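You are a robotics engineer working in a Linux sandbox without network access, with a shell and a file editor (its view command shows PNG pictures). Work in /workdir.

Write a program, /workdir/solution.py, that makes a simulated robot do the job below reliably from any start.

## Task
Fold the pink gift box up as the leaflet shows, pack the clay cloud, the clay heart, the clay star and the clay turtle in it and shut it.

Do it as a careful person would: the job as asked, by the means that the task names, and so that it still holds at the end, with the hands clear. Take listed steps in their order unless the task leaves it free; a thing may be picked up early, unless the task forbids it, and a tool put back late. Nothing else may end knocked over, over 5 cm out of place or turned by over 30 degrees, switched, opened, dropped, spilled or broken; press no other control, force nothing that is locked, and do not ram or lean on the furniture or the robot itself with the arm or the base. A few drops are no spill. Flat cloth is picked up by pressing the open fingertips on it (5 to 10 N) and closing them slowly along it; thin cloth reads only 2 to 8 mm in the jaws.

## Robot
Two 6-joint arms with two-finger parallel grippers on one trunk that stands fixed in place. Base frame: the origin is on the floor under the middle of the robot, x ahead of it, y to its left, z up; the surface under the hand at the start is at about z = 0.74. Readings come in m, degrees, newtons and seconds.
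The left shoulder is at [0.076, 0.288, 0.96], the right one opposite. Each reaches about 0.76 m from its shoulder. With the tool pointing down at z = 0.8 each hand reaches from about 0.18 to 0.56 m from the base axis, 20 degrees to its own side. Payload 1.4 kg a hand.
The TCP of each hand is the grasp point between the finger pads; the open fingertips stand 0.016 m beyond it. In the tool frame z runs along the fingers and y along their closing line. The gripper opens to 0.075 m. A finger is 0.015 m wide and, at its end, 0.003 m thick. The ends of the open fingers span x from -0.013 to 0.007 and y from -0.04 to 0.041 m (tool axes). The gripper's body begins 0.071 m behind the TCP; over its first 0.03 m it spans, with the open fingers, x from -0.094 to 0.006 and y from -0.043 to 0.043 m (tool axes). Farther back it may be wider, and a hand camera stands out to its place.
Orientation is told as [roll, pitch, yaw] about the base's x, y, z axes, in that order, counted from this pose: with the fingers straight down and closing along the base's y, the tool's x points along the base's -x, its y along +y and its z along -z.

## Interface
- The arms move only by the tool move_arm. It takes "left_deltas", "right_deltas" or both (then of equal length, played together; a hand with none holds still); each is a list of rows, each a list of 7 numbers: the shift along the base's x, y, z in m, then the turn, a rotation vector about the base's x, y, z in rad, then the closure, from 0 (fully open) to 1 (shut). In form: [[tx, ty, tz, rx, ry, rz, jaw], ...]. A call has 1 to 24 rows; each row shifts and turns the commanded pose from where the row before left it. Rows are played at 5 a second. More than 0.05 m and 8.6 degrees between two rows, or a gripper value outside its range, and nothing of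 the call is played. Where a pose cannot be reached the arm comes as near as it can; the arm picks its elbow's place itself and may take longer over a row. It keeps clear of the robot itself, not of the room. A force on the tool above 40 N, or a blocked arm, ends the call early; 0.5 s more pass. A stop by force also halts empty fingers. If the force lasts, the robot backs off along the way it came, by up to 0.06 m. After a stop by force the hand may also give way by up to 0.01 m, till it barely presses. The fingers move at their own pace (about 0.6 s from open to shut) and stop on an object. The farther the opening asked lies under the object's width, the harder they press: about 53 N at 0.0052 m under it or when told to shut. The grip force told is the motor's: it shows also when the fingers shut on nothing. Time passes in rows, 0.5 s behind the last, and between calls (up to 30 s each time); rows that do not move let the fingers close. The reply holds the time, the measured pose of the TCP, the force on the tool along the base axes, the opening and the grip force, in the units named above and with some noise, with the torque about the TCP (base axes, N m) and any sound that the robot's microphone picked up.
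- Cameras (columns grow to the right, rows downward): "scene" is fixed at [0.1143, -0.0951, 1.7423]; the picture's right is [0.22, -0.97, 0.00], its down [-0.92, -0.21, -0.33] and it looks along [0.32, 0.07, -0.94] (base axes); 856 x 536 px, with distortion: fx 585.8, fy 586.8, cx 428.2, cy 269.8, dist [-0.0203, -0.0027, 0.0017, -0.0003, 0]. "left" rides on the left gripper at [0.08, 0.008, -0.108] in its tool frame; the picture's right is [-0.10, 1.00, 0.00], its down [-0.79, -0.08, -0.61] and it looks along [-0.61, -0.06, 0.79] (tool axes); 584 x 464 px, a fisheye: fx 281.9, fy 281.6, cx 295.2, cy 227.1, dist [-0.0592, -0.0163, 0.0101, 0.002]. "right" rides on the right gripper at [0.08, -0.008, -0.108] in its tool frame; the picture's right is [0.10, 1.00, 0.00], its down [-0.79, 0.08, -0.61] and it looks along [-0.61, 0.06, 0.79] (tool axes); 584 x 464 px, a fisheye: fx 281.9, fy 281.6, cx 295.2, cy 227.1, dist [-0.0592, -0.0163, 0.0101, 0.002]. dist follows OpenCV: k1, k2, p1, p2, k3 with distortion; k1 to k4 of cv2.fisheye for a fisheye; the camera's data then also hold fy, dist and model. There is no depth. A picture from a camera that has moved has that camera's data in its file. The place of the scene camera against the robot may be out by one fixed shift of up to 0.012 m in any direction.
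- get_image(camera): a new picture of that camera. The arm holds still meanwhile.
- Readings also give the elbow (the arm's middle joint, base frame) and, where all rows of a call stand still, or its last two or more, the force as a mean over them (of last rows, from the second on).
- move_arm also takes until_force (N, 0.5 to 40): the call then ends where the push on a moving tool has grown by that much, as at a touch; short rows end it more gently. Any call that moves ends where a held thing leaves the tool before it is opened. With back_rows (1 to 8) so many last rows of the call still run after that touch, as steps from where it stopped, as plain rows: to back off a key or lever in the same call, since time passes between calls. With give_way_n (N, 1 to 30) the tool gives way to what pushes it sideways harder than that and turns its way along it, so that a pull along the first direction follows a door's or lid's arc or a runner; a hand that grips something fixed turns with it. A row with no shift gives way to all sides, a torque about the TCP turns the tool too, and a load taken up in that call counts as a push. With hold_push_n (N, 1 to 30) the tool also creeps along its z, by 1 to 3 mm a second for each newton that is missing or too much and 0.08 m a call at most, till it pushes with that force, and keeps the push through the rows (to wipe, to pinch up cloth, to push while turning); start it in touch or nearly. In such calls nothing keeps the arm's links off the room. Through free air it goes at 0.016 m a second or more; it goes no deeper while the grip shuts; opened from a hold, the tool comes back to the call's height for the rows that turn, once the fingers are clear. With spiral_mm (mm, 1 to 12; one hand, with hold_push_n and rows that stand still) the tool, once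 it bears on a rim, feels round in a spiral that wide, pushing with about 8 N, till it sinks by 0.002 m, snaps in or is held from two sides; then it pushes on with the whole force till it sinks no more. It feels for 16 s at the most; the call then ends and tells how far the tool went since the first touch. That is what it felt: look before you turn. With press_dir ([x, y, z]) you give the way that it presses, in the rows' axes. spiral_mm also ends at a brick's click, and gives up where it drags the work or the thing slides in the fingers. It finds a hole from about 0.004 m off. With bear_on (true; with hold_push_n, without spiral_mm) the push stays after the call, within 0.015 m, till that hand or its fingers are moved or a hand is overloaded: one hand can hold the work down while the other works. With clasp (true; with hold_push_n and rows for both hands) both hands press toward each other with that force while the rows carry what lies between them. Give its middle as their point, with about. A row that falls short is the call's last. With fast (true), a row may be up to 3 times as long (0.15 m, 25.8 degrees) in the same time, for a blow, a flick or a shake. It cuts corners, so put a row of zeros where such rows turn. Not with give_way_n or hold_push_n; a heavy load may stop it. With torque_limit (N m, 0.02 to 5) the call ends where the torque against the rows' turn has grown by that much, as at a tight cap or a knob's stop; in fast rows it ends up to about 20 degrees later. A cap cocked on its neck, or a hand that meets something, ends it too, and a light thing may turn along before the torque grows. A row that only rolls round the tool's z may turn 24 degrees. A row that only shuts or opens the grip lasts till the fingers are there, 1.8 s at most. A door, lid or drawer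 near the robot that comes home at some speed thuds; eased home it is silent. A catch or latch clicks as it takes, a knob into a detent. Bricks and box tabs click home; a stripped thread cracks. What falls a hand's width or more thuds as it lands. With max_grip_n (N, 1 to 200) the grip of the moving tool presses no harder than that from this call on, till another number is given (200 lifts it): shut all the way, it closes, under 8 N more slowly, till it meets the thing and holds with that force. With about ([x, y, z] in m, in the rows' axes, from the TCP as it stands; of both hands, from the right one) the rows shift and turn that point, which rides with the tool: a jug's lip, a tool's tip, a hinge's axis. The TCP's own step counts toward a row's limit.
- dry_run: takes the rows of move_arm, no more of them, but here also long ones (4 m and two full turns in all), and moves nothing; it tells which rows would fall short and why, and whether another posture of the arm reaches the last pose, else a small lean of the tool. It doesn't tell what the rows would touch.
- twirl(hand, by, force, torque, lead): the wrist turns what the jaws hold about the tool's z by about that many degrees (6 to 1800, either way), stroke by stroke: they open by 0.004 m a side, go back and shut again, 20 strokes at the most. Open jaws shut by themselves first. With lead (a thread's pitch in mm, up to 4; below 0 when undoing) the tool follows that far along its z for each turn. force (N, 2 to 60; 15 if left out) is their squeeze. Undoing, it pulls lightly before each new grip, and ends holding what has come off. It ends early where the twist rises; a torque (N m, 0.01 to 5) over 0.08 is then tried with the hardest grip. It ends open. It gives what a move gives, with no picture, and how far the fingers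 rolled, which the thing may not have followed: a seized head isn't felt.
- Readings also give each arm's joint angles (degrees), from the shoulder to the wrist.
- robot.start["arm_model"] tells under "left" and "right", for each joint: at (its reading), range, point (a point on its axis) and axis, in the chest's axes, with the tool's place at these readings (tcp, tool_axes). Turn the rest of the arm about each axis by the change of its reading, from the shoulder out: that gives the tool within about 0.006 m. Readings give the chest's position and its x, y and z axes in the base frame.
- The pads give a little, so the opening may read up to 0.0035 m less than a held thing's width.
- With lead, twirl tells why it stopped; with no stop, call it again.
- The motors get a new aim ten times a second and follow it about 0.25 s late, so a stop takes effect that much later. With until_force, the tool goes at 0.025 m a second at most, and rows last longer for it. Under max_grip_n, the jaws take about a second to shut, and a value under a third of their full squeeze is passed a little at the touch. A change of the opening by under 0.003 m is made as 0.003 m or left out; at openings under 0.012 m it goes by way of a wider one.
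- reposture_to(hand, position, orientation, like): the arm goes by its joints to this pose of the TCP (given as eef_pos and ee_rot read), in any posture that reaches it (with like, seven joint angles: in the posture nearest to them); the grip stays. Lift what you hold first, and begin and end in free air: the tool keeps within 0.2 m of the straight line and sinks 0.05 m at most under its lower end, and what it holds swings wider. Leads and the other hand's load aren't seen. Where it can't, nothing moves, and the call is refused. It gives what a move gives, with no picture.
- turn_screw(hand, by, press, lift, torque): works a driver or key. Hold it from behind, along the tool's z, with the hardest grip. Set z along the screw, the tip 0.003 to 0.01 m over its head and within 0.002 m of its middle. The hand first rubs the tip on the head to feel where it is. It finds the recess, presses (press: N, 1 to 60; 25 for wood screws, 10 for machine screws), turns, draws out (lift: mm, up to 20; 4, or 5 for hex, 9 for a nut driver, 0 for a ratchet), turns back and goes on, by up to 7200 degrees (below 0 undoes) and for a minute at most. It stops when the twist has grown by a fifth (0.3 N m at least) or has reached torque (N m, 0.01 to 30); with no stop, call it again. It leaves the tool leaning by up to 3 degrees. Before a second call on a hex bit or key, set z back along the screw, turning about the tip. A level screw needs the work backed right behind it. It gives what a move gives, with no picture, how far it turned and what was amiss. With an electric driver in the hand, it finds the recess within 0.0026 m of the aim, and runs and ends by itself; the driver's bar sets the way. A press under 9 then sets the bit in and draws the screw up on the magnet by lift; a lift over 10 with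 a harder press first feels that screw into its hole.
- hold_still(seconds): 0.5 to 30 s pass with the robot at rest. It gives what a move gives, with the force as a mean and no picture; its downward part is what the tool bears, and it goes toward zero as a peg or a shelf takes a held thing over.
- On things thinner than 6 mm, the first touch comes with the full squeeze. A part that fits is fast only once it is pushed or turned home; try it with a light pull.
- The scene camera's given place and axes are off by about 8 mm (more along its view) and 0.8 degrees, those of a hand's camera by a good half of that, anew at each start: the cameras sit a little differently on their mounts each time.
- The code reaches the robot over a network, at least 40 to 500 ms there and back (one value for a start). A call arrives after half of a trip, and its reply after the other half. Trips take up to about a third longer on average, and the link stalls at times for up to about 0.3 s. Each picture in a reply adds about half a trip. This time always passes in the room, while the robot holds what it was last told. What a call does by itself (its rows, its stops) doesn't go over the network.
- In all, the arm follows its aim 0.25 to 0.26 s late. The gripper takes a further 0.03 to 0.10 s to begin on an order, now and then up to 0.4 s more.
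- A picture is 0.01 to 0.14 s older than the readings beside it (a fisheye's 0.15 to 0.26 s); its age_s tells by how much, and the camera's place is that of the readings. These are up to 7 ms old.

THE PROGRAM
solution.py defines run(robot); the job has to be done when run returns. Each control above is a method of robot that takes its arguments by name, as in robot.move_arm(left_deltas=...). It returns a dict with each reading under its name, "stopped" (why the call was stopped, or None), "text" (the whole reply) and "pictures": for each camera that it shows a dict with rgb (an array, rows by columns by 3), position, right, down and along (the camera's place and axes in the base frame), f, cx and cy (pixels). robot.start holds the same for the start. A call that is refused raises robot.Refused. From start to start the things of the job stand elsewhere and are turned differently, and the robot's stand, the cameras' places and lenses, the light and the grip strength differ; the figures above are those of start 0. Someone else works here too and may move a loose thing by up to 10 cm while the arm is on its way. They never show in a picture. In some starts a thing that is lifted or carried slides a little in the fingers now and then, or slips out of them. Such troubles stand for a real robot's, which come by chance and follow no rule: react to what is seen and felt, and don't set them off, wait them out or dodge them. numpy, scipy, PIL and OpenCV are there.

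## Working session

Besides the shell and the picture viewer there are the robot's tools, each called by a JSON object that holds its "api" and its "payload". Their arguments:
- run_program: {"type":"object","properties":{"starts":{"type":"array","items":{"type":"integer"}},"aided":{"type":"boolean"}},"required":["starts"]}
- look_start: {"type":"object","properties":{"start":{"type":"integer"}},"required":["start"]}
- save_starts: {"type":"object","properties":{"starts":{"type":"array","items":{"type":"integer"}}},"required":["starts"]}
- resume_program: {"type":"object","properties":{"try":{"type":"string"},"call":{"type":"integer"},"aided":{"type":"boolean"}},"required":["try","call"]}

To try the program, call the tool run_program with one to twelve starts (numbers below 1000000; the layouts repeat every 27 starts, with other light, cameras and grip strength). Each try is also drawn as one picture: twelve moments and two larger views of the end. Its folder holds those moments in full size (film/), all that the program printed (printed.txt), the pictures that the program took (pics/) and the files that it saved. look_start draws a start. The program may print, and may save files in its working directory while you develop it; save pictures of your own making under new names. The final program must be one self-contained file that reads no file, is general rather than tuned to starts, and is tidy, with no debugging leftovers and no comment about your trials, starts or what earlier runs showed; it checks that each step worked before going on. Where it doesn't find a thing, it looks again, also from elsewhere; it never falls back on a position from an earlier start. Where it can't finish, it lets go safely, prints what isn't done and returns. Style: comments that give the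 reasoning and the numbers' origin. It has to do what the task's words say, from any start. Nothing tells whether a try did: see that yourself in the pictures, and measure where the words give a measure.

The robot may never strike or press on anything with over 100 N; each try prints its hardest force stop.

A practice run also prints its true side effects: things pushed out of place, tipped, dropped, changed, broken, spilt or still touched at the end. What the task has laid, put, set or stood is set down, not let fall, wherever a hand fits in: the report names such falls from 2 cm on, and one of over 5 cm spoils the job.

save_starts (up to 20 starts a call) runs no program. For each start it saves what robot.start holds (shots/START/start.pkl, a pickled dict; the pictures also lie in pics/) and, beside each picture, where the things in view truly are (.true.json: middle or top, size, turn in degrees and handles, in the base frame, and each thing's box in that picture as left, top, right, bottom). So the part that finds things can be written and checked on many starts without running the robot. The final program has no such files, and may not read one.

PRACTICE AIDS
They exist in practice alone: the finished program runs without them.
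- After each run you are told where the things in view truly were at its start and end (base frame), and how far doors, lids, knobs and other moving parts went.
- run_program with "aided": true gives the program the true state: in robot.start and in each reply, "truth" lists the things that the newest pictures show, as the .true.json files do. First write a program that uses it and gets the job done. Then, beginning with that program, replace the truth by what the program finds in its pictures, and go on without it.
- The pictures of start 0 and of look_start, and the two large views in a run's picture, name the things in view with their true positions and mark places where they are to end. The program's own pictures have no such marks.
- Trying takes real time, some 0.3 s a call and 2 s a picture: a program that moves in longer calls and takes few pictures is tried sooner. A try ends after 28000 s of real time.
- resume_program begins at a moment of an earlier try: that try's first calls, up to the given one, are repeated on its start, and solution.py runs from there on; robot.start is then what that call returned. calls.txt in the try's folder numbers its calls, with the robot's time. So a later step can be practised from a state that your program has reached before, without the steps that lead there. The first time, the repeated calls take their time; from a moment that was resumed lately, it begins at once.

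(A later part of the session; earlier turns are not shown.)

```bash
cd /workdir; cat src/f_steps.py
```

```text
# ---------------------------------------------------------------------------
# The leaflet's steps
# ---------------------------------------------------------------------------
PROP = 58  # degrees by which the flat blank is tilted at first
SQUEEZE = 10.5  # N against its cut edge meanwhile
BACK = kept(90 - 22)  # where the back wall rests; led by the lid's far end, it lags by 22 degrees
DWELL = 7  # s; a crease takes about this long to keep what it can of a fold


def ray(degrees):
    """In crease axes: the way that a panel points at this angle."""
    sin, cos = sincos(degrees)
    return np.array([cos, 0, sin])


class Stance:
    """Poses of a hand whose jaws open across a crease of the floor, in the card's axes."""

    def __init__(self, name, facing, lean, along=0.0):
        self.name, self.axes = name, PANELS[name].axes
        self.facing, self.lean, self.along = facing, lean, along

    def aim(self, place, rise, finger=0.0, force=(0, 0, 0), opening=None):
        """Puts a fingertip at a place in the crease's axes; the hand rises from it at this angle.

        finger: -1 for the outer finger, 1 for the inner one, 0 for the middle between them.
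        """
        sin, cos = sincos(self.lean)
        z = self.facing * LEFT * sin - ray(rise) * cos
        x = -self.facing * LEFT * cos - ray(rise) * sin
        y = np.cross(z, x)
        # A leaning finger touches with its corner on the camera's side.
        point = TIP + [0.006 * (self.lean > 0), finger * (opening or 0) / 2 * (y @ ray(rise + 90)), 0]
        tool = pose(np.column_stack([x, y, z]), place + self.along * LEFT) @ shift(-point)
        return Aim(tool, force, point, opening).within(self.axes)

    def at_edge(self, angle, force=(0, 0, 0), off=(0, 0, 0)):
        """The outer finger against a side's cut edge, with the blank tilted about the opposite side's crease."""
        place = 0.2045 * ray(angle) - 0.153 * AHEAD - CARD / 2 * ray(angle + 90)
        return self.aim(place + off, 80 + 0.3 * angle, -1, force, 0.025)

    def lifting(self, angle, squeeze):
        """Friction on the edge holds half of the squeeze; the far crease yields to 1.5 N there."""
        return self.at_edge(angle, np.interp(angle, [0, 13], [-3, 1.5]) * ray(angle + 90) - squeeze * ray(angle))


def propped(shape, name, angle):
    """The blank tilted up about a side's crease, while that side stays on the table."""
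    return shape.bent({name: angle}).at(hinge(PANELS[name].crease, PANELS[name].axis, -angle))


# Rolling the front over, step by step: the front's angle, that of rim and inner wall together, how far out on the
# inner wall the inner fingertip is (mm), how the hand rises from it, and the opening (mm; 0 puts the outer finger
# against the front). The front comes up till it meets the ears. Rim and inner wall have equally strong creases 7 mm
# apart; the rim's is to yield first, so the finger keeps near it and then slides down the inner wall, pulling at it.
CURL = [(32, 0, 20, 58, 22), (50, 0, 20, 63, 34), (65, 0, 22, 68, 40), (78, 4, 26, 70, 40), (88, 12, 30, 70, 44),
        (89, 32, 30, 68, 58), (89, 52, 28, 66, 68), (89, 70, 22, 64, 68), (88, 86, 19, 62, 64), (87, 102, 21, 62, 52),
        (87, 118, 25, 64, 0), (87, 134, 30, 70, 0)]


# A wall that was rolled over before has sprung back to a hook, which the open jaws take from above.
CURL_AGAIN = [(50, 105, 45, 62, 70), (70, 115, 36, 62, 66), *CURL[-3:]]


def curl(stance, front, turned, out, rise, opening):
    place = (0.051 * ray(front) + 0.007 * ray(front + min(0.85 * turned, 90)) + out / 1000 * ray(front + turned)
             - CARD / 2 * ray(front + turned + 90) + 0.003 * max(0, 1 - turned / 90) * AHEAD)
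    touching = (CARD / 2 - place @ ray(front - 90)) / sincos(rise + 90 - front)[0]
    return stance.aim(place, rise, 1, opening=opening / 1000 or touching)


def lid_at(shape, swing):
    """As the lid is pushed, the back wall goes first, till it meets the ears."""
    return shape.bent({"back": min(swing, 88), "lid": max(0, swing - 88)})


# Shutting the lid with open jaws as a fork over the bend between lid and flap: the swing of back and lid together, how
# the hand rises, how far from the bend the outer fingertip is (mm), the opening (mm), and the push along the lid (N).
# From 112 degrees on nothing holds the box but the table's friction. The fork then wedges the flap in by some
# 35 degrees, and the push that this takes turns the whole force downward. The flap is 18 degrees in as it enters.
FORK = np.array([(98, 60, 38, 70, 0), (112, 66, 42, 36, 4), (140, 93, 43, 39, 3), (158, 111, 43, 44, 2.2),
                 (166, 116, 40, 43, 2), (171, 104, 36, 45, 0.5), (176, 84, 32, 50, 0)])


def fork(stance, shape, swing):
    rise, out, opening, push = (np.interp(swing, FORK[:, 0], column) for column in FORK.T[1:])
    lid = inverse(stance.axes) @ lid_at(shape, swing).axes("lid")
    place = apply(lid, np.array([0.1535, 0, -CARD / 2])) - out / 1000 * ray(max(swing, rise))
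    # Either crease takes 0.26 N m at most; the finger is 0.12 m from the lid's.
    force = np.interp(swing, [shape.angles["back"], 88, 100], [0, 1.5, 2.2])
    return stance.aim(place, rise, -1, force * lid[:3, 2] - push * lid[:3, 0], opening / 1000)


class Folder(Worker):
    def plan_first_side(self, name, held):
        shape, ways = self.shape(), []
        # The crease lags 9 degrees behind the finger, and the blank's weight takes 5 of those that it keeps.
        keeps = max(shape.angles[held], kept(PROP - 9))
        high, low = propped(shape, held, PROP), propped(shape, held, keeps - 5)
        shapes = [shape, high, low, low, shape.bent({name: 55, held: keeps})]
        for arm, facing, lean, slant, twist in itertools.product(self.arms, (1, -1), (0, 15), (14, 26, 38), (0, 12, 24)):
            stance, grip = Stance(name, facing, lean), pinch(name, 0, 0.026, -facing * slant, -facing)
            loads = [stance.lifting(angle, SQUEEZE) for angle in (0, PROP)]
            taking = low.bent({name: max(twist, shape.angles[name])}).frames[name] @ grip
            taking = shift(apply(low.frames[name] @ grip, TIP) - apply(taking, TIP)) @ taking
            tools = [loads[0].tool, loads[1].tool, backed(taking, HOVER), taking, shapes[-1].frames[name] @ grip]
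            ways.append(Way(arm, tools, shapes, [0.025, 0.025, 0.06, 0.06, 0.003], NAMES, twist / 200,
                            name=name, held=held, stance=stance, loads=loads + [Aim(taking)]))
        return self.choose(ways, self.presses([PANELS[held].crease[:2] + 0.014 * PANELS[held].outward[:2]], [propped(shape, held, 0)] + shapes[1:4], 14))

    def first_side(self):
        """Nothing stands up yet to be gripped, and no finger gets under the flat card.

        So one hand holds a side down, and the other lifts the whole blank by the opposite cut edge, till that side's
        crease keeps it propped up. Then it pinches the raised side in the air.
        """
        pairs = [pair for pair in (SIDES, SIDES[::-1]) if self.card.angles[pair[0]] < self.card.angles[pair[1]] + 6]
        _, way, helper, *_ = self.best_of(lambda pair: self.plan_first_side(*pair), pairs)
        arm, low = way.arm, way.shapes[2]
        flat = self.card.angles[way.held] < 14
        self.park(*self.arms)
        if flat:
            self.hover(arm, way.stance.at_edge(0, off=(0.02, 0, 0.025)).tool, 0.025)
        self.press(helper)
        # If the finger slips, the edge has mostly kept a little height, and the next lift gets under it.
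        if flat and not any(self.prop_up(way, helper.arm) for _ in range(3)):
            raise Trouble("the blank slips off the finger")
        self.believe(self.card.bent({way.held: way.shapes[4].angles[way.held]}))
        self.travel(arm, self.card.frame @ way.tools[2], OPEN, card=low.at(self.card.frame @ low.frame))
        self.move({arm: self.on_card(way.tools[3])})
        self.clamp(arm)
        self.lift_off(helper.arm)
        self.move({arm: self.on_card(Aim(way.tools[4], -2 * UP))})
        self.fold_side(arm, way.name, 55)

    def prop_up(self, way, helper):
        """One lift by the cut edge; tells whether the finger has kept it to the top."""
        def edge(*where, **more):
            return self.on_card(way.stance.at_edge(*where, **more))

        arm, hold, rest = way.arm, helper.aim, way.shapes[2].angles[way.held]
        lifts = [self.on_card(way.stance.lifting(angle, SQUEEZE)) for angle in np.linspace(0, PROP, 9)]
        self.move({arm: edge(0, off=(0.016, 0, 0.015))})
        # The fingertip has to meet the edge at its very foot, so it stays pressed on the table till it is there.
        self.move({arm: [edge(0, (0, 0, -down), (0.008, 0, 0)) for down in (0, 6)]}, step=0.005)
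        self.move({arm: edge(0, (-SQUEEZE, 0, -6)), helper: hold.pushing(hold.force - 0.3 * lifts[0].force * [1, 1, 0])},
                  step=0.004, rest=1)
        for part, angle in ((lifts[:4], 3 / 8 * PROP), (lifts[4:], PROP)):
            self.move({arm: part}, step=0.006)
            if norm(apply(arm.tool, arm.point) - apply(arm.aim.tool, arm.point)) > 0.03:
                self.move({arm: [edge(angle, off=(0, 0, 0.015)), edge(angle, off=(0.03, 0, 0.015))], helper: hold})
                return False
        self.wait(DWELL)
        self.move({arm: [edge(PROP - 14, -4 * ray(PROP - 14)), edge(rest + 8), edge(rest + 8, off=(0.02, 0, 0.012))],
                   helper: hold})
        return True

    def fold_side(self, arm, name, now):
        """Folds a pinched side far over, so that it rests upright; the table bears the floor."""
        self.believe(self.card.bent({name: now}))
        grip = inverse(self.card.frames[name]) @ arm.aim.tool
        self.holder = Way(arm, np.eye(4), [self.shape()], wall=name, grip=grip)
        self.park(self.other(arm))
        top, deepest, rest = 141, 152, 90
        shapes = [self.shape().bent({name: angle}) for angle in (now, rest, 115, top)]
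        way = Way(arm, [shape.frames[name] @ grip for shape in shapes], shapes, touches=NAMES, wall=name, grip=grip)
        self.bring(self.choose([way], slides=self.slides([way])))

        def aims(first, last, down):
            return [Aim(self.card.bent({name: angle}).frames[name] @ grip, -down * UP, opening=0)
                    for angle in np.linspace(first, last, 9)[1:]]

        self.move({arm: aims(now, top, 3)})
        # The hand's body can go no lower, but a side that leans out lifts its ears into the rim's way. So the jaws
        # open a little, and the upper fingertip presses the side on, till its free edge lies on the lower finger.
        corners = apply(inverse(PANELS[name].axes) @ grip, TIP + np.outer([-0.009, 0.006], AHEAD))
        out, axes = corners[:, 0].min(), self.card.frame @ PANELS[name].axes
        opening = CARD + (0.051 - out) * sincos(deepest - top)[0]
        lower = out * (ray(deepest) - ray(top)) + (opening - CARD) / 2 * ray(top + 90)
        self.loosely(arm, Aim(shift(axes[:3, :3] @ lower) @ arm.aim.tool, axes[:3, :3] @ (24 * ray(deepest + 104)),
                              opening=opening), step=0.003, rest=2)
        self.wait(DWELL)
        back = aims(top, rest, 1)
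        self.loosely(arm, back[0], step=0.004, rest=2)
        self.move({arm: back[1:] + aims(rest, rest, 0)[:1]}, step=0.016)
        self.check_grip(arm)
        self.believe(self.card.bent({name: rest}), 0.008, [ear for ear in FOLDS if PANELS[ear].parent == name])

    def pinch_ways(self, name, grips, paths, costs=None, twisted=False):
        """Each grip on a panel with each path of shapes. If twisted, the hand comes turned as for the second shape."""
        ways = []
        for shapes, cost in zip(paths, costs or [0] * len(paths)):
            frames = np.array([shape.frames[name] for shape in shapes])
            result = {fold: angle for fold, angle in shapes[-1].angles.items() if angle != self.card.angles[fold]}
            for grip in grips:
                tools = frames @ grip
                if twisted:
                    tools[0] = shift(apply(tools[0], TIP) - apply(tools[1], TIP)) @ tools[1]
                tools = [backed(tools[0], HOVER), *tools, backed(tools[-1], HOVER)]
                openings = [AROUND] * 2 + [0.003] * (len(shapes) - 1) + [0.03]
                ways += [Way(arm, tools, [shapes[0], *shapes, shapes[-1]], openings, [name], cost, name=name, grip=grip,
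                             twisted=twisted, tilted=shapes[0].frame[2, 2] < 0.999, result=result) for arm in self.arms]
        return ways

    def follow(self, way, shapes, **options):
        """Leads the pinched panel through these shapes; the holding hand keeps the floor on the table."""
        fine = [a.toward(b, share) for a, b in zip(shapes, shapes[1:]) for share in (0.25, 0.5, 0.75, 1)]
        self.move({way.arm: [self.on_card(shape.frames[way.name] @ way.grip) for shape in fine],
                   self.holder.arm: [self.holding(shape) for shape in fine]}, **options)
        self.check_grip(way.arm)

    def note_hold(self):
        """A look may have shifted the card as believed; the holding hand is not to drag it after."""
        self.holder.actual = inverse(self.card.frames[self.holder.wall]) @ self.holder.arm.aim.tool

    def holding(self, shape):
        down = 3 * (shape.frame[2, 2] > 0.999)
        return self.on_card(Aim(shape.frames[self.holder.wall] @ self.holder.actual, -down * UP))

    def pinch_first(self, way):
        """Takes a panel between the fingers; gives the shapes that it is to go through from there."""
        arm, shape = way.arm, self.shape()
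        self.move({self.holder.arm: self.holder.arm.aim.pushing(-3 * UP)})
        self.hover(arm, way.tools[0], OPEN if way.tilted else AROUND)
        self.note_hold()
        # A panel that lies on the table is got at by tilting the card with the holding hand.
        if way.tilted:
            self.move({self.holder.arm: [self.holding(shape.toward(way.shapes[0], share)) for share in (0.25, 0.5, 0.75, 1)]})
        self.move({arm: [self.on_card(tool) for tool in way.tools[:2]]})
        self.settle(arm, 0.003)
        self.clamp(arm, self.on_card(way.tools[1 + way.twisted]))
        return way.shapes[1 + way.twisted:-1]

    def plan_crease(self, ways, walls, slides=None):
        return self.choose(ways, self.wall_grips(walls, ways[0].shapes if ways[0].tilted else None),
                           slides or self.any_slides())

    def crease(self, plan, strained=()):
        """Pinches a panel, leads it through its path, dwells at the last but one shape and lets it go at the last."""
        way = plan.way
        self.bring(plan)
        shapes = self.pinch_first(way)
        self.follow(way, shapes[:-1], step=0.016)
        self.wait(DWELL)
        self.follow(way, shapes[-2:], step=0.022)
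        self.open_and_leave(way.arm)
        self.believe(self.card.bent(way.result), 0.005, strained)
        self.look(way.arm)

    def second_side(self, name):
        """The second side has kept enough of a fold for a finger to get under it, just above the table."""
        shape, axes, ways = self.shape(), PANELS[name].axes, []
        edge = 0.051 * ray(shape.angles[name])
        for pitch in (35, 45, 55):
            depth = np.clip((edge[2] - 0.005) / sincos(pitch)[0], 0.014, 0.025)
            tips = edge - depth * ray(pitch) + (AROUND / 2 - 0.002) * ray(pitch + 90)
            grips = [pinch(name, 0, 0.051 - depth, slant, np.sign(slant)) for slant in (-38, -28, -18, 18, 28, 38)]
            path = [shape, shape.bent({name: pitch}), shape.bent({name: 55})]
            for way in self.pinch_ways(name, grips, [path], [10 * (0.025 - depth)], twisted=True):
                under = shift(apply(axes, tips) - apply(way.tools[1], TIP)) @ way.tools[1]
                way.tools = np.array([shift(0.025 * axes[:3, 0]) @ backed(under, 0.035), under, *way.tools[2:]])
                ways.append(way)
        plan = self.plan_crease(ways, [SIDES[name == SIDES[0]]])
        way = plan.way
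        self.bring(plan)
        self.follow(way, self.pinch_first(way))
        self.move({way.arm: way.arm.aim.pushing(-3 * UP)})
        self.let_go()
        self.fold_side(way.arm, name, 55)

    def side(self, name):
        if self.card.angles[name] > 35:
            grips = [way for way in self.wall_grips([name]) if abs(way.grip[2, 3]) < 1]
            way = max(grips, key=lambda way: self.margins(way, self.card.frame[None])[0])
            self.take(way)
            self.fold_side(way.arm, name, self.card.angles[name])
        else:
            self.second_side(name)

    def ears(self, names):
        """Step 3: folds whichever of these ears is the easiest to get at."""
        shape, slides = self.shape(), self.any_slides()

        def plan(name):
            # The back wall jams on ears that stand out; the front is rolled over them with more force.
            now, top = shape.angles[name], 152 if "back" in name else 142
            outer = np.sign(PANELS[name].axis[1] * -PANELS[name].crease[1])  # which way the ear's top edge lies
            grips = [pinch(name, 0, 0.04, outer * slant, outer * flip)
                     for slant, flip in ((90, 1), (102, 1), (114, 1), (78, 1), (66, 1), (62, -1), (50, -1))]
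            twists = (0, 15, 28)
            paths = [[shape.bent({name: angle}) for angle in (now, now + twist, 90, top, kept(top))] for twist in twists]
            ways = self.pinch_ways(name, grips, paths, [twist / 200 for twist in twists], twisted=True)
            return self.plan_crease(ways, [side for side in SIDES if side != PANELS[name].parent], slides)

        self.crease(self.best_of(plan, names))

    def raise_front(self):
        """Step 4. The hand on a side lifts the blank's front end, so that the other can pinch the front by a corner."""
        shape = self.shape()
        shapes = [shape.bent({"front": angle}).at(hinge(np.array([0.33, 0, 0]), LEFT, pitch))
                  for angle, pitch in ((shape.angles["front"], 9), (30, 5), (55, 0), (78, 0), (kept(72), 0))]
        grips = [pinch("front", 0.054 * s, 0.032, slant * s, flip)
                 for s in (1, -1) for slant in (30, 38, 46, 54) for flip in (1, -1)]
        ways = self.pinch_ways("front", grips, [shapes])
        for way in ways:
            way.touches = ["front", "rim", "inner"]
        self.crease(self.plan_crease(ways, SIDES))

    def front(self):
        """Step 5: rim and inner wall roll over the ears, and the tabs click."""
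        shape, ways = self.shape(), []
        up = shape.bent({"front": 85})
        over = shape.bent({"front": 88, "rim": 90, "inner": 90})
        turned = shape.angles["rim"] + shape.angles["inner"]
        steps = CURL if turned < 60 else CURL_AGAIN if turned < 150 else CURL[-1:]
        for arm, facing, lean, along in itertools.product(self.arms, (1, -1), (0, 14, 26), (-0.02, 0, 0.02)):
            stance = Stance("front", facing, lean, along)
            aims = [curl(stance, *steps[0]).within(shift(-0.04 * AHEAD if turned < 60 else 0.04 * UP)),
                    *(curl(stance, *CURL[n]) for n in (4, 8, -1)),
                    stance.aim(0.004 * UP, 90, opening=0.009)]
            ways.append(Way(arm, [aim.tool for aim in aims], [shape, up, up, over, over],
                            [aim.opening for aim in aims], NAMES, abs(along) + lean / 400, stance=stance))
        plan = self.choose(ways, self.presses(list(itertools.product((0.02, 0.04), (-0.025, 0.025))), [shape], 20), self.any_slides())
        way, helper, arm, stance = plan.way, plan.helper, plan.way.arm, plan.way.stance
        self.bring(plan)
        self.let_go()
        self.park(arm)
        self.press(helper)
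        self.hover(arm, way.tools[0], way.openings[0])
        force, self.heard = np.zeros(3), ""
        self.believe(self.card.bent({"front": kept(85)}))
        for step in steps:
            force = self.steer(arm, self.on_card(curl(stance, *step)), force)
        self.lock(arm, stance)

    def lock(self, arm, stance):
        """Squeezes the rolled wall together and presses its tabs into their slots."""
        def wall(inward, height, down=0, opening=0):
            return self.on_card(stance.aim(np.array([-inward, 0, height]), 90, 0, -down * UP, opening))

        # The tabs have to ride over the floor, and friction locks them unless the finger is at the inner wall's foot.
        self.loosely(arm, [self.on_card(stance.aim(np.array([-0.026, 0, 0.005]), 90, 1, -down * UP, 0.029))
                           for down in (9, 0)], step=0.005)
        arm.wanted_opening = 0
        self.loosely(arm, arm.aim, rest=5, max_grip_n=40)
        self.loosely(arm, wall(0.0035, 0.005), step=0.005, rest=2)
        # The soft arm has gone to where the wall really is.
        felt = (arm.tool - arm.aim.tool)[:3, 3] @ self.card.frame[:3, 0]
        self.believe(self.card.at(self.card.frame @ shift(felt * AHEAD)))
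        # Sliding down with a light grip, the pads draw the tabs into the slots; without that the wall springs back.
        loose = arm.opening + 0.003
        for _ in range(3):
            self.loosely(arm, wall(0.0035, 0.005, 0, loose), rest=2)
            self.loosely(arm, wall(0.0035, 0.017, 0, loose), rest=1)
            self.loosely(arm, wall(0.0035, 0.017), rest=6, max_grip_n=13)
            self.loosely(arm, [wall(0.0035, 0.003, down) for down in (24, 24, 5)], step=0.005)
            if "click" in self.heard:
                break
        self.loosely(arm, wall(0.0035, 0.004, 0, 0.02), rest=3)
        self.believe(self.card.bent({"front": 90, "rim": 90, "inner": 90}), doubt=4)
        # The rim still slopes up to its inner crease; that ridge is pressed level.
        for inward in (0.0055, 0.008, 0.003):
            self.move({arm: wall(inward, 0.068, opening=arm.wanted_opening)})
            self.jaws(arm, 0)
            self.settle(arm)
            self.move({arm: [wall(inward, 0.052, down) for down in (0, 8, 15, 22)]}, step=0.005, rest=2)
            self.lift_off(arm)
            if "click" in self.heard:
                break
        else:
            raise Trouble("the tabs have not clicked")
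        self.locked = True
        self.lift_off(self.other(arm))
        self.believe(self.card.bent({name: 89 for name in FOLDS if name.endswith(("side", "front ear"))}))

    def back(self):
        """Step 6. The hand on the front wall tilts the tray, so that the other can pinch the lid's far end."""
        shape = self.shape()
        flat = shape.angles["back"] + shape.angles["lid"] < 15
        start = shape.at(hinge(np.array([-0.083, 0, 0]), -LEFT, 15)) if flat else shape
        shapes = [start] + [shape.bent({"back": angle}) for angle in (26, 60, 90, BACK)]
        grips = [pinch("flap", along, 0.012, slant, flip) for along in (-0.03, 0.03)
                 for slant in (-75, -55, -35, -15, 15, 35, 55, 75) for flip in (1, -1)]
        ways = self.pinch_ways("flap", grips, [shapes])
        for way in ways:
            way.touches = ["flap", "lid"]
        self.crease(self.plan_crease(ways, ["front"]))

    def wing(self, name):
        """Step 7. A wing that rests short of square lands on a side's top edge, so it is folded far over."""
        shape, now, top = self.shape(), self.card.angles[name], 158
        end = PANELS[name].axis[0]  # along the crease, which way the lid's end lies
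        # Only at the wing's outer corner is there room for a finger inside so deep a fold.
        grips = [pinch(name, -end * 0.04, out, -end * slant, -end)
                 for out, slant in ((0.034, 70), (0.033, 62), (0.031, 52), (0.029, 42))]
        paths, costs = [], []
        # The pinch also leads the springy lid, so that the wrist can reach the whole way; led far down, it stays down.
        for first, last in itertools.product((-12, 0, 18, 36), repeat=2):
            steps = [(now, 0), (now + 8, 0), (now + 20, first), (85, (first + last) / 2), (top, last), (kept(top), 0)]
            # Deep in the fold the hand's body brushes the flat flap, which gives way.
            paths.append([shape.bent({"flap": shape.angles["flap"] - 25 * (angle == top), name: angle,
                                      "back": shape.angles["back"] + more}) for angle, more in steps])
            costs.append(sum(max(more / 800, -more / 120) for more in (first, last)))
        ways = self.pinch_ways(name, grips, paths, costs, twisted=True)
        for way in ways:
            way.touches = [name, "lid", "flap"]
        self.crease(self.plan_crease(ways, ["front"]), ["back", "lid"])

    def flap(self):
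        """Step 7. The wrist turns far enough only if the lid is led down as the flap comes over."""
        shape, now, back, top = self.shape(), self.card.angles["flap"], self.card.angles["back"], 150
        grips = [pinch("flap", along, 0.025, slant, flip) for along in (-0.02, 0, 0.02)
                 for slant in (-38, -28, -15, 0, 15, 28, 38) for flip in (1, -1)]
        paths, costs = [], []
        for first, last in itertools.product((back, back + 18, back + 36), (BACK - 14, BACK - 20)):
            steps = [(now, back), (now + 8, back), (now + 20, first), (85, (first + last) / 2), (top, last),
                     (kept(top), min(back, BACK))]
            # Deep in the fold the hand's body may brush the wings, which give way.
            paths.append([shape.bent({"flap": angle, "back": swing} | {wing: 80 for wing in WINGS if angle == top})
                          for angle, swing in steps])
            costs.append((first - back) / 800 + (BACK - 14 - last) / 40)
        ways = self.pinch_ways("flap", grips, paths, costs, twisted=True)
        self.crease(self.plan_crease(ways, ["front"]), ["back", "lid", *WINGS])

    def shut(self):
        """Step 8. One hand holds the front wall till the lid is well past upright; the other does the rest alone."""
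        shape = self.shape()
        first = shape.angles["back"] + shape.angles["lid"]
        swings = [first - 8, first, 70, 95, 112, 140, 165, 178]
        shapes = [lid_at(shape, max(swing, first)) for swing in swings]
        ways = []
        for arm, facing, lean, along in itertools.product(self.arms, (1, -1), (0, 12, 24, 36), (-0.02, 0.02)):
            stance = Stance("back", facing, lean, along)
            aims = [fork(stance, shape, swing) for swing in swings]
            ways.append(Way(arm, [aim.tool for aim in aims], shapes, [aim.opening for aim in aims], NAMES,
                            lean / 300, stance=stance))
        plan = self.choose(ways, self.wall_grips(["front"], shapes[:5]), self.any_slides())
        arm, stance = plan.way.arm, plan.way.stance
        self.bring(plan)

        def lead(*swings):
            for swing in swings:
                self.loosely(arm, self.on_card(fork(stance, shape, swing)), step=0.008)

        self.move({self.holder.arm: self.holder.arm.aim.pushing(-3 * UP)})
        self.hover(arm, backed(plan.way.tools[0], 0.02), 0.07)
        self.move({arm: [self.on_card(fork(stance, shape, swing)) for swing in np.linspace(first - 8, 98, 10)]})
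        lead(105, 112)
        self.believe(lid_at(shape, 112).at(self.card.frame))
        holder = self.holder.arm
        self.let_go()
        self.park(holder)
        lead(119, 126, 133, 140, 146, 152, 158, 162, 166, 171, 176, 179)
        self.loosely(arm, arm.aim.pushing(-7 * UP), rest=2)
        self.loosely(arm, arm.aim.pushing(-14 * UP), rest=2)
        self.wait(DWELL)
        self.lift_off(arm)
        self.believe(lid_at(shape, 178).at(self.card.frame))
        self.look(arm)
```

```bash
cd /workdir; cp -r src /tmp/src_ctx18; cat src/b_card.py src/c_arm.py
```

```text
# ---------------------------------------------------------------------------
# The card. Its own axes: origin on the table under the middle of the box's
# floor, x toward the lid, y to the left, z up. The cut is given in mm, as
# measured on rectified pictures of the flat blank.
# ---------------------------------------------------------------------------
TABLE = 0.74
CARD = 0.0028  # thickness


def mirrored(half):
    return half + [(x, -y) for x, y in half[::-1]]


def cut():
    """Each panel: parent, the middle of its crease, the way it lies from there, outline."""
    panels = {
        "floor": (None, (0, 0), (1, 0), mirrored([(81.5, 76.5), (-81.5, 76.5)])),
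        "front": ("floor", (-81.5, 0), (-1, 0), mirrored([(-81.5, 77.7), (-132.5, 77.7)])),
        "rim": ("front", (-132.5, 0), (-1, 0), mirrored([(-132.5, 73.5), (-139.5, 73.5)])),
        "inner": ("rim", (-139.5, 0), (-1, 0), mirrored(
            [(-139.5, 73.5), (-187.8, 70.5), (-187.8, 59), (-190.6, 57.5), (-190.6, 25.5), (-187.8, 24)])),
        "back": ("floor", (81.5, 0), (1, 0), mirrored([(132.5, 77.7), (81.5, 77.7)])),
        "lid": ("back", (132.5, 0), (1, 0), mirrored([(286, 73), (132.5, 73)])),
        "flap": ("lid", (286, 0), (1, 0), mirrored([(329.5, 56), (286, 67)])),
    }
    for name, s in (("left", 1), ("right", -1)):
        def side(outline):
            return [(x, s * y) for x, y in outline][::s]
        panels[name + " side"] = ("floor", (0, s * 76.5), (0, s), side(
            [(79, 76.5), (79, 127.8), (-79, 127.8), (-79, 76.5)]))
        panels[name + " front ear"] = (name + " side", (-78, s * 102.5), (-1, 0), side(
            [(-79, 79), (-79, 126), (-118, 126), (-137.5, 116), (-137.5, 79)]))
        panels[name + " back ear"] = (name + " side", (78, s * 102.5), (1, 0), side(
            [(136.5, 80), (136.5, 116), (117, 126), (79, 126), (79, 80)]))
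        panels[name + " wing"] = ("lid", (209, s * 71.8), (0, s), side(
            [(278.8, 73), (263.7, 115.2), (187, 115), (172, 109), (158, 100), (145, 88), (139, 73)]))
    return panels


class Panel:
    def __init__(self, parent, crease, outward, outline):
        self.parent = parent
        self.crease = np.array([crease[0] / 1000, crease[1] / 1000, CARD / 2])
        self.outward = np.array([*outward, 0.0])
        self.axis = np.cross(self.outward, UP)  # a positive angle folds the panel up
        # Crease axes: x outward, y along the crease, z to the box's inside.
        self.axes = pose(np.column_stack([self.outward, -self.axis, UP]), self.crease)
        self.outline = np.array(outline) / 1000  # anticlockwise
        # The convex hull as eight half planes (normal, offset); some come twice.
        hull = cv2.convexHull(self.outline.astype("float32"))[:, 0].astype(float)
        normals = unit((np.roll(hull, -1, 0) - hull)[:, ::-1] * [1, -1])
        self.bounds = np.resize(np.column_stack([normals, dot(normals, hull)]), (8, 3))
        rim = np.vstack([np.linspace(a, b, 1 + int(norm(b - a) / 0.03), endpoint=False)
                         for a, b in zip(hull, np.roll(hull, -1, 0))])
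        self.rim = np.column_stack([rim, np.zeros(len(rim))])

    def holds(self, points):
        """Which of these points of the flat blank lie on this panel."""
        x, y = points[..., 0, None], points[..., 1, None]
        (ax, ay), (bx, by) = self.outline.T, np.roll(self.outline, -1, 0).T
        crossed = ((ay > y) != (by > y)) & (x < ax + (y - ay) * (bx - ax) / (by - ay + 1e-12))
        return crossed.sum(-1) % 2 == 1


PANELS = {name: Panel(*data) for name, data in cut().items()}
NAMES = list(PANELS)
FOLDS = NAMES[1:]
BOUNDS = np.array([panel.bounds.T for panel in PANELS.values()])


def outlines():
    """Points along the cut edges and creases: panel number, place, outward normal, and whether it is a cut edge."""
    found = []
    for number, panel in enumerate(PANELS.values()):
        for a, b in zip(panel.outline, np.roll(panel.outline, -1, 0)):
            count, normal = round(norm(b - a) / 0.007), unit([b[1] - a[1], a[0] - b[0]])
            for point in np.linspace(a, b, 2 * count + 1)[1::2]:
                is_cut = not any(other.holds(point + 0.0008 * normal) for other in PANELS.values())
                if is_cut or panel.parent and PANELS[panel.parent].holds(point + 0.0008 * normal):
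                    found.append((number, [*point, 0], [*normal, 0], is_cut))
    return map(np.array, zip(*found))


EDGE_PANEL, EDGE_POINT, EDGE_NORMAL, EDGE_CUT = outlines()


def place_at(x, y, heading):
    return pose(about(UP, heading), np.stack(np.broadcast_arrays(x, y, TABLE), -1))


def flat_place(frame):
    return np.array([*frame[:2, 3], np.degrees(np.arctan2(frame[1, 0], frame[0, 0]))])


def kept(deepest):
    """The angle at which a crease rests after it was held for some seconds at this angle.

    Measured: it is elastic for 13 degrees, and springs back by half a degree more for each degree it keeps.
    """
    return max(0.0, (deepest - 13) / 1.52)


class Card:
    """The floor's pose and every crease's angle in degrees."""

    def __init__(self, frame, angles=None):
        self.frame = frame
        self.angles = dict.fromkeys(FOLDS, 0.0) | (angles or {})
        self.frames = {"floor": frame}  # for each panel, from the flat blank to where it now is
        for name in FOLDS:
            panel = PANELS[name]
            self.frames[name] = self.frames[panel.parent] @ hinge(panel.crease, panel.axis, self.angles[name])
        self.onto = np.array(list(self.frames.values()))
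        self.into = inverse(self.onto)

    def bent(self, angles):
        return Card(self.frame, self.angles | angles)

    def at(self, frame):
        return Card(frame, self.angles)

    def toward(self, other, share):
        return Card(between(self.frame, other.frame, share),
                    {name: angle + share * (other.angles[name] - angle) for name, angle in self.angles.items()})

    def axes(self, name):
        """The crease axes of a panel as they have turned with it."""
        return self.frames[name] @ PANELS[name].axes

    def rims(self):
        return np.vstack([apply(self.frames[name], panel.rim) for name, panel in PANELS.items()])

    def clearance(self, balls, ignore=()):
        """How far these balls (x, y, z, radius) are from the card."""
        heeded = [name not in ignore for name in NAMES]
        local = apply(self.into[heeded], balls[:, :3])
        beside = (local[..., :2] @ BOUNDS[heeded, :2] - BOUNDS[heeded, 2:]).max(-1, initial=0)
        over = np.maximum(np.abs(local[..., 2] - CARD / 2) - CARD / 2, 0)
        return (np.hypot(beside, over) - balls[:, 3]).min(initial=1)

    def ranges(self, eye, points):
        """For the rays from the eye to these points: at what share of the way they first meet the card."""
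        start, ends = apply(self.into, eye)[:, None], apply(self.into, points)
        shares = (CARD / 2 - start[..., 2]) / (ends[..., 2] - start[..., 2] + 1e-12)
        met = start[..., :2] + shares[..., None] * (ends - start)[..., :2]
        inside = (met @ BOUNDS[:, :2] - BOUNDS[:, 2:]).max(-1) < 0.001
        return np.where(inside & (shares > 0), shares, np.inf).min(0)


# ---------------------------------------------------------------------------
# The arms
# ---------------------------------------------------------------------------
OPEN = 0.075
TIP = np.array([0.0, 0.0, 0.016])  # between the fingers' ends, in tool axes
GAINS = np.array([80, 80, 80, 10, 10, 10.0])  # N m per rad by which a joint yields
LAG = np.radians([0.3, 0.55, 0.55, 0.4, 0.42, 0.38])  # how far friction keeps a joint behind
STAND = (0.18, 0.93)  # the plate that the arms stand on ends at this x and lies under this z
# The parts of a hand that stick out most, as balls: camera, the body's corners, motor, wrist, fingertips.
BULK = np.array([(0.085, 0, -0.112, 0.022), *[(x, y, -0.086, 0.016) for x in (-0.08, -0.008) for y in (-0.028, 0.028)],
                 (-0.044, 0, -0.14, 0.034), (-0.044, 0, -0.185, 0.042), (0, 0, -0.02, 0.01)])


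def hand_balls(opening, tool=np.eye(4)):
    """The gripper as balls (x, y, z, radius)."""
    balls = []
    for depth in (0.001, 0.012, 0.026, 0.042, 0.06, 0.076):
        # A finger is a pyramid: its back slants by 45 degrees, its outer face by 16.
        radius = 0.0015 + 0.145 * depth
        for x in np.linspace(0.006 - radius, radius - 0.009 - depth, 2 + int(depth / 0.018)):
            balls += [(x, s * (opening / 2 + radius), TIP[2] - depth, radius) for s in (1, -1)]
    balls += [(x, y, -0.086, 0.016) for x in (-0.08, -0.056, -0.032, -0.008) for y in (-0.028, 0, 0.028)]
    balls += [(-0.044, 0, z, 0.034) for z in (-0.115, -0.14, -0.166)]  # the motor
    balls += [(x, 0, -0.115, 0.01) for x in (0, 0.02, 0.04, 0.06)] + [BULK[0]]  # the camera on its stalk
    return moved(np.array(balls), tool)


def moved(balls, frame):
    return np.column_stack([apply(frame, balls[:, :3]), balls[:, 3]])


def apart(balls, others):
    return (cdist(balls[:, :3], others[:, :3]) - balls[:, 3:] - others[:, 3]).min(initial=1)


def from_stand(points):
    return np.maximum(points[..., 0] - STAND[0], points[..., 2] - STAND[1])


def backed(tool, distance):
    return tool @ shift([0, 0, -distance])


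class Aim:
    """A pose of the tool, the force that a point of it is to put on the world there, and the jaws' opening."""

    def __init__(self, tool, force=(0, 0, 0), point=TIP, opening=None):
        self.tool, self.force, self.point = tool, np.array(force, float), np.array(point, float)
        self.opening = opening

    def toward(self, other, share):
        opening = None if other.opening is None else self.opening + share * (other.opening - self.opening)
        return Aim(between(self.tool, other.tool, share), self.force + share * (other.force - self.force),
                   other.point, opening)

    def within(self, frame):
        """This aim, which was given in the axes of a frame."""
        return Aim(frame @ self.tool, frame[:3, :3] @ self.force, self.point, self.opening)

    def pushing(self, force):
        return Aim(self.tool, force, self.point, self.opening)


class Arm:
    def __init__(self, name, start):
        self.name = name
        self.side = 1 if name == "left" else -1
        self.chain = Chain(start["arm_model"][name], np.array(start["chest position"]))
        self.offsets = np.zeros(6)  # true joints minus read joints
        self.trim = np.zeros(6)  # what the command needs besides, as learnt from the readings
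        self.note(start)
        self.mount = inverse(self.reading) @ View(start["pictures"][name]).frame
        self.wanted_opening = OPEN
        self.restart(self.reading)
        self.doubts = []

    def note(self, reply):
        angles = Rotation.from_euler("xyz", reply[self.name + "_ee_rot"], degrees=True)
        self.reading = pose(angles.as_matrix() @ TOOL_DOWN, reply[self.name + "_eef_pos"])
        self.joints = self.chain.solve(self.reading)[0]
        self.opening, self.grip = reply[self.name + "_opening"], reply[self.name + "_gripper_force"]

    def restart(self, command):
        """After a stop, the next rows count from about this pose."""
        self.command = command
        self.goal = self.loaded = self.joints
        self.way = np.zeros(6)
        self.force, self.point = np.zeros(3), TIP
        self.doubts = [1, 1, 1 / 2, 1 / 3]

    def rebase(self):
        """In free air the tool is where it was sent. That shows it if the robot has cut rows short unnoticed."""
        miss = gap(self.chain.forward(self.goal)[0], self.reading)
        if norm(miss * [1, 1, 1, 0.2, 0.2, 0.2]) > 0.011:
            self.doubts = [1, 1 / 2, 1 / 3]
        if self.doubts:
            miss *= self.doubts.pop(0)
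            self.command = pose(turn(miss[3:]) @ self.command[:3, :3], self.command[:3, 3] + miss[:3])

    @property
    def tool(self):
        return self.chain.forward(self.joints + self.offsets)[0]

    @property
    def aim(self):
        return Aim(self.chain.forward(self.goal + self.offsets)[0], self.force, self.point, self.wanted_opening)

    def solve(self, tool):
        """True joints for a pose, and the degrees to spare; the robot limits the joints as it reads them."""
        joints, spare = self.chain.solve(tool)
        read = joints - self.offsets
        room = np.minimum(np.minimum(joints, read) - self.chain.low, self.chain.high - np.maximum(joints, read))
        return joints, np.minimum(spare, np.degrees(room.min(-1)))

    def spare(self, tool):
        return self.solve(tool)[1]

    def bearing(self, aim):
        """The joints to ask for: beyond the aim by what they yield under its force."""
        joints = self.chain.solve(aim.tool)[0]
        return joints - self.offsets + self.chain.jacobian(joints, apply(aim.tool, aim.point)) @ aim.force / GAINS

    def command_for(self, aim):
        """The pose to ask for next. It is ahead by what the joints' friction takes."""
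        self.goal, self.force, self.point = self.chain.solve(aim.tool)[0] - self.offsets, aim.force, aim.point
        if aim.opening is not None:
            self.wanted_opening = aim.opening
        loaded = self.bearing(aim)
        self.way = np.clip(self.way + (loaded - self.loaded) / np.radians(0.25), -1, 1)
        self.loaded = loaded
        return self.chain.forward(np.clip(loaded + self.trim + LAG * self.way, self.chain.low, self.chain.high))[0]

    def balls(self, joints=None, hand=None):
        """The whole arm as balls, at these true joints or where it was sent."""
        tool, (shoulder, elbow, wrist, centre), axes = self.chain.forward(
            self.goal + self.offsets if joints is None else joints)
        links = np.vstack([np.linspace(shoulder, elbow, 5)[2:], np.linspace(elbow, wrist, 6)[1:],
                           (wrist + centre) / 2])
        # The motor of the fifth joint sticks out along its axis, to 0.1 m from the wrist's centre.
        motor = np.array([[0, 0.048], [0, 0.071], [0.25, 0.071]]) @ [wrist - centre, -axes[4]] + centre
        return np.vstack([moved(hand_balls(self.wanted_opening) if hand is None else hand, tool),
                          np.column_stack([links, np.full(len(links), 0.042)]), np.column_stack([motor, [0.034] * 3])])


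def route(arm, end, clearance, margin=0.02):
    """Joint waypoints to the end; near its ends a route may be as tight as they are."""
    chain, start = arm.chain, arm.goal + arm.offsets
    ends = [(joints, clearance(joints)) for joints in (start, end)]
    levers = np.array([0.45, 0.45, 0.4, 0.25, 0.2, 0.12])  # m of the hand's way for each rad

    def length(*path):
        return norm(np.diff(path, axis=0) * levers).sum()

    def free(a, b):
        count = int(length(a, b) / 0.012) + 1
        for share in sorted(np.arange(1, count + 1) / count, key=lambda share: abs(share - 0.5)):
            joints = a + share * (b - a)
            if clearance(joints) < min(margin, *(tight - 0.002 + 0.15 * length(joints, q) for q, tight in ends)):
                return False
        return True

    def exits(joints):
        """The pose itself, and places straight back from it or above it that can be had freely."""
        tool = chain.forward(joints)[0]
        found = [[joints]]
        for way in (UP, -tool[:3, 2]):
            path = [joints]
            for distance in (0.02, 0.05, 0.09, 0.14):
                farther, spare = arm.solve(shift(way * distance) @ tool)
                if spare < 3 or not free(path[-1], farther):
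                    break
                path = path + [farther]
                found.append(path)
        return found

    outs, ins = exits(start), [path[::-1] for path in exits(end)]
    for out, back in sorted(itertools.product(outs, ins), key=lambda pair: length(*pair[0], *pair[1])):
        if free(out[-1], back[0]):
            return out + back
    # Else trees grow from both ends till they meet.
    chance = np.random.default_rng(0)
    for attempt in range(500):
        out, back = outs[chance.integers(len(outs))], ins[chance.integers(len(ins))]
        via = out[-1] + chance.random() * (back[0] - out[-1]) + chance.normal(size=6) * (0.03 + attempt / 6000) / levers
        if (via < chain.low).any() or (via > chain.high).any() or arm.spare(chain.forward(via)[0]) < 5 \
                or clearance(via) < margin:
            continue
        out, back = min(outs, key=lambda path: length(path[-1], via)), min(ins, key=lambda path: length(via, path[0]))
        there, onward = free(out[-1], via), free(via, back[0])
        outs += [out + [via]] * there
        ins += [[via] + back] * onward
        if there and onward:
            path, shorter = out + [via] + back, [start]
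            while len(path) > 1:
                path = path[next((n for n in range(len(path) - 1, 1, -1) if free(path[0], path[n])), 1):]
                shorter.append(path[0])
            return shorter
    if margin > 0.006:
        return route(arm, end, clearance, margin / 2)
    raise Trouble(f"no free way for the {arm.name} arm")


class Rig:
    """Both arms, moved by aims in the true base frame."""

    def __init__(self, robot):
        self.robot = robot
        self.left, self.right = self.arms = Arm("left", robot.start), Arm("right", robot.start)
        self.heard = ""

    def other(self, arm):
        return self.right if arm is self.left else self.left

    def move(self, paths, step=0.012, rest=0, **options):
        """Takes each arm through its aims, in step with the other; step is the way per row in m."""
        paths = {arm: aims if isinstance(aims, list) else [aims] for arm, aims in paths.items()}
        for arm, aims in paths.items():
            if arm.spare(np.array([aim.tool for aim in aims])).min() < -3:
                raise Trouble(f"the {arm.name} hand cannot reach that far")
        rows = {arm: [] for arm in paths}
        for number in range(max(map(len, paths.values()))):
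            legs = {arm: (arm.aim, aims[min(number, len(aims) - 1)]) for arm, aims in paths.items()}
            count = 1 + int(max(max(norm(gap(a.tool, b.tool) * [1, 1, 1, 0.15, 0.15, 0.15]) / step,
                                    norm(b.force - a.force) / 8) for a, b in legs.values()))
            for share in np.arange(1, count + 1) / count:
                self.add_rows(rows, {arm: arm.command_for(a.toward(b, share)) for arm, (a, b) in legs.items()})
        for _ in range(rest):
            self.add_rows(rows, {arm: arm.command for arm in paths})
        self.play(rows, options)

    @staticmethod
    def add_rows(rows, commands):
        """Rows are kept as pairs of the pose that they start from and their seven numbers."""
        deltas = {arm: gap(arm.command, command) for arm, command in commands.items()}
        # A row may be 0.05 m and 0.15 rad long.
        count = 1 + int(max(max(norm(d[:3]) / 0.049, norm(d[3:]) / 0.148) for d in deltas.values()))
        for arm, delta in deltas.items():
            row = [*map(float, delta / count), float(np.clip(1 - arm.wanted_opening / OPEN, 0, 1))]
            rows[arm] += [(between(arm.command, commands[arm], n / count), row) for n in range(count)]
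            arm.command = commands[arm]

    def play(self, rows, options):
        total = len(next(iter(rows.values())))
        size = -(-total // -(-total // 24))
        for first in range(0, total, size):
            try:
                reply = self.robot.move_arm(
                    **{arm.name + "_deltas": [row for _, row in rows[arm][first:first + size]] for arm in rows}, **options)
                why, played = reply["stopped"] or next((key for key in reply if "out of reach" in key), None), first + size
            except self.robot.Refused as refusal:
                reply, why, played = self.robot.hold_still(seconds=0.5), str(refusal), first
            self.note(reply)
            if why:
                for arm in self.arms if reply["stopped"] else rows:
                    arm.restart(arm.reading if reply["stopped"] else rows[arm][played][0] if played < total else arm.command)
                raise Trouble(why)

    def note(self, reply):
        self.heard += reply.get("heard") or ""
        for arm in self.arms:
            arm.note(reply)

    def wait(self, seconds):
        self.note(self.robot.hold_still(seconds=seconds))

    def settle(self, arm, within=0.0015):
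        """In free air: brings the fingertips nearer to their aim than friction left them."""
        for _ in range(3):
            if norm(apply(arm.tool, TIP) - apply(arm.aim.tool, TIP)) < within:
                return
            miss = np.clip(arm.goal - arm.joints, -0.02, 0.02)
            way = np.where(np.abs(miss) > np.radians(0.15), np.sign(miss), arm.way)
            # A joint that turns back gets only part of what friction may take, so that it does not overshoot.
            arm.way, arm.trim = way, np.clip(arm.trim + miss - 0.5 * LAG * (way - arm.way), -0.03, 0.03)
            self.move({arm: arm.aim}, rest=1)

    def jaws(self, arm, opening, **options):
        arm.wanted_opening = opening
        self.move({arm: arm.aim}, rest=3, **options)

    def loosely(self, arm, aims, **options):
        """A move in which card slides between the fingers. The robot stops at that as at a lost load; then go on."""
        other = self.other(arm)
        paths, hold = {arm: aims}, other.aim
        for left in (2, 1, 0):
            try:
                return self.move(paths, **options)
            except Trouble as trouble:
                if "left the tool" not in str(trouble) or not left:
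                    raise
                paths = {arm: aims[-1] if isinstance(aims, list) else aims, other: hold}

    def steer(self, arm, aim, force, most=15.0):
        """Takes a fingertip to its aim against a load, by pushing harder while it lags; gives the force it took."""
        for _ in range(3):
            self.loosely(arm, aim.pushing(force), step=0.008)
            place = apply(aim.tool, aim.point)
            miss = place - apply(arm.tool, aim.point)
            if norm(miss) < 0.002:
                break
            levers = arm.chain.jacobian(arm.joints + arm.offsets, place)
            force = force + 0.7 * np.linalg.solve(levers.T / GAINS @ levers, miss)
            force *= min(1, most / norm(force))
        return force
```

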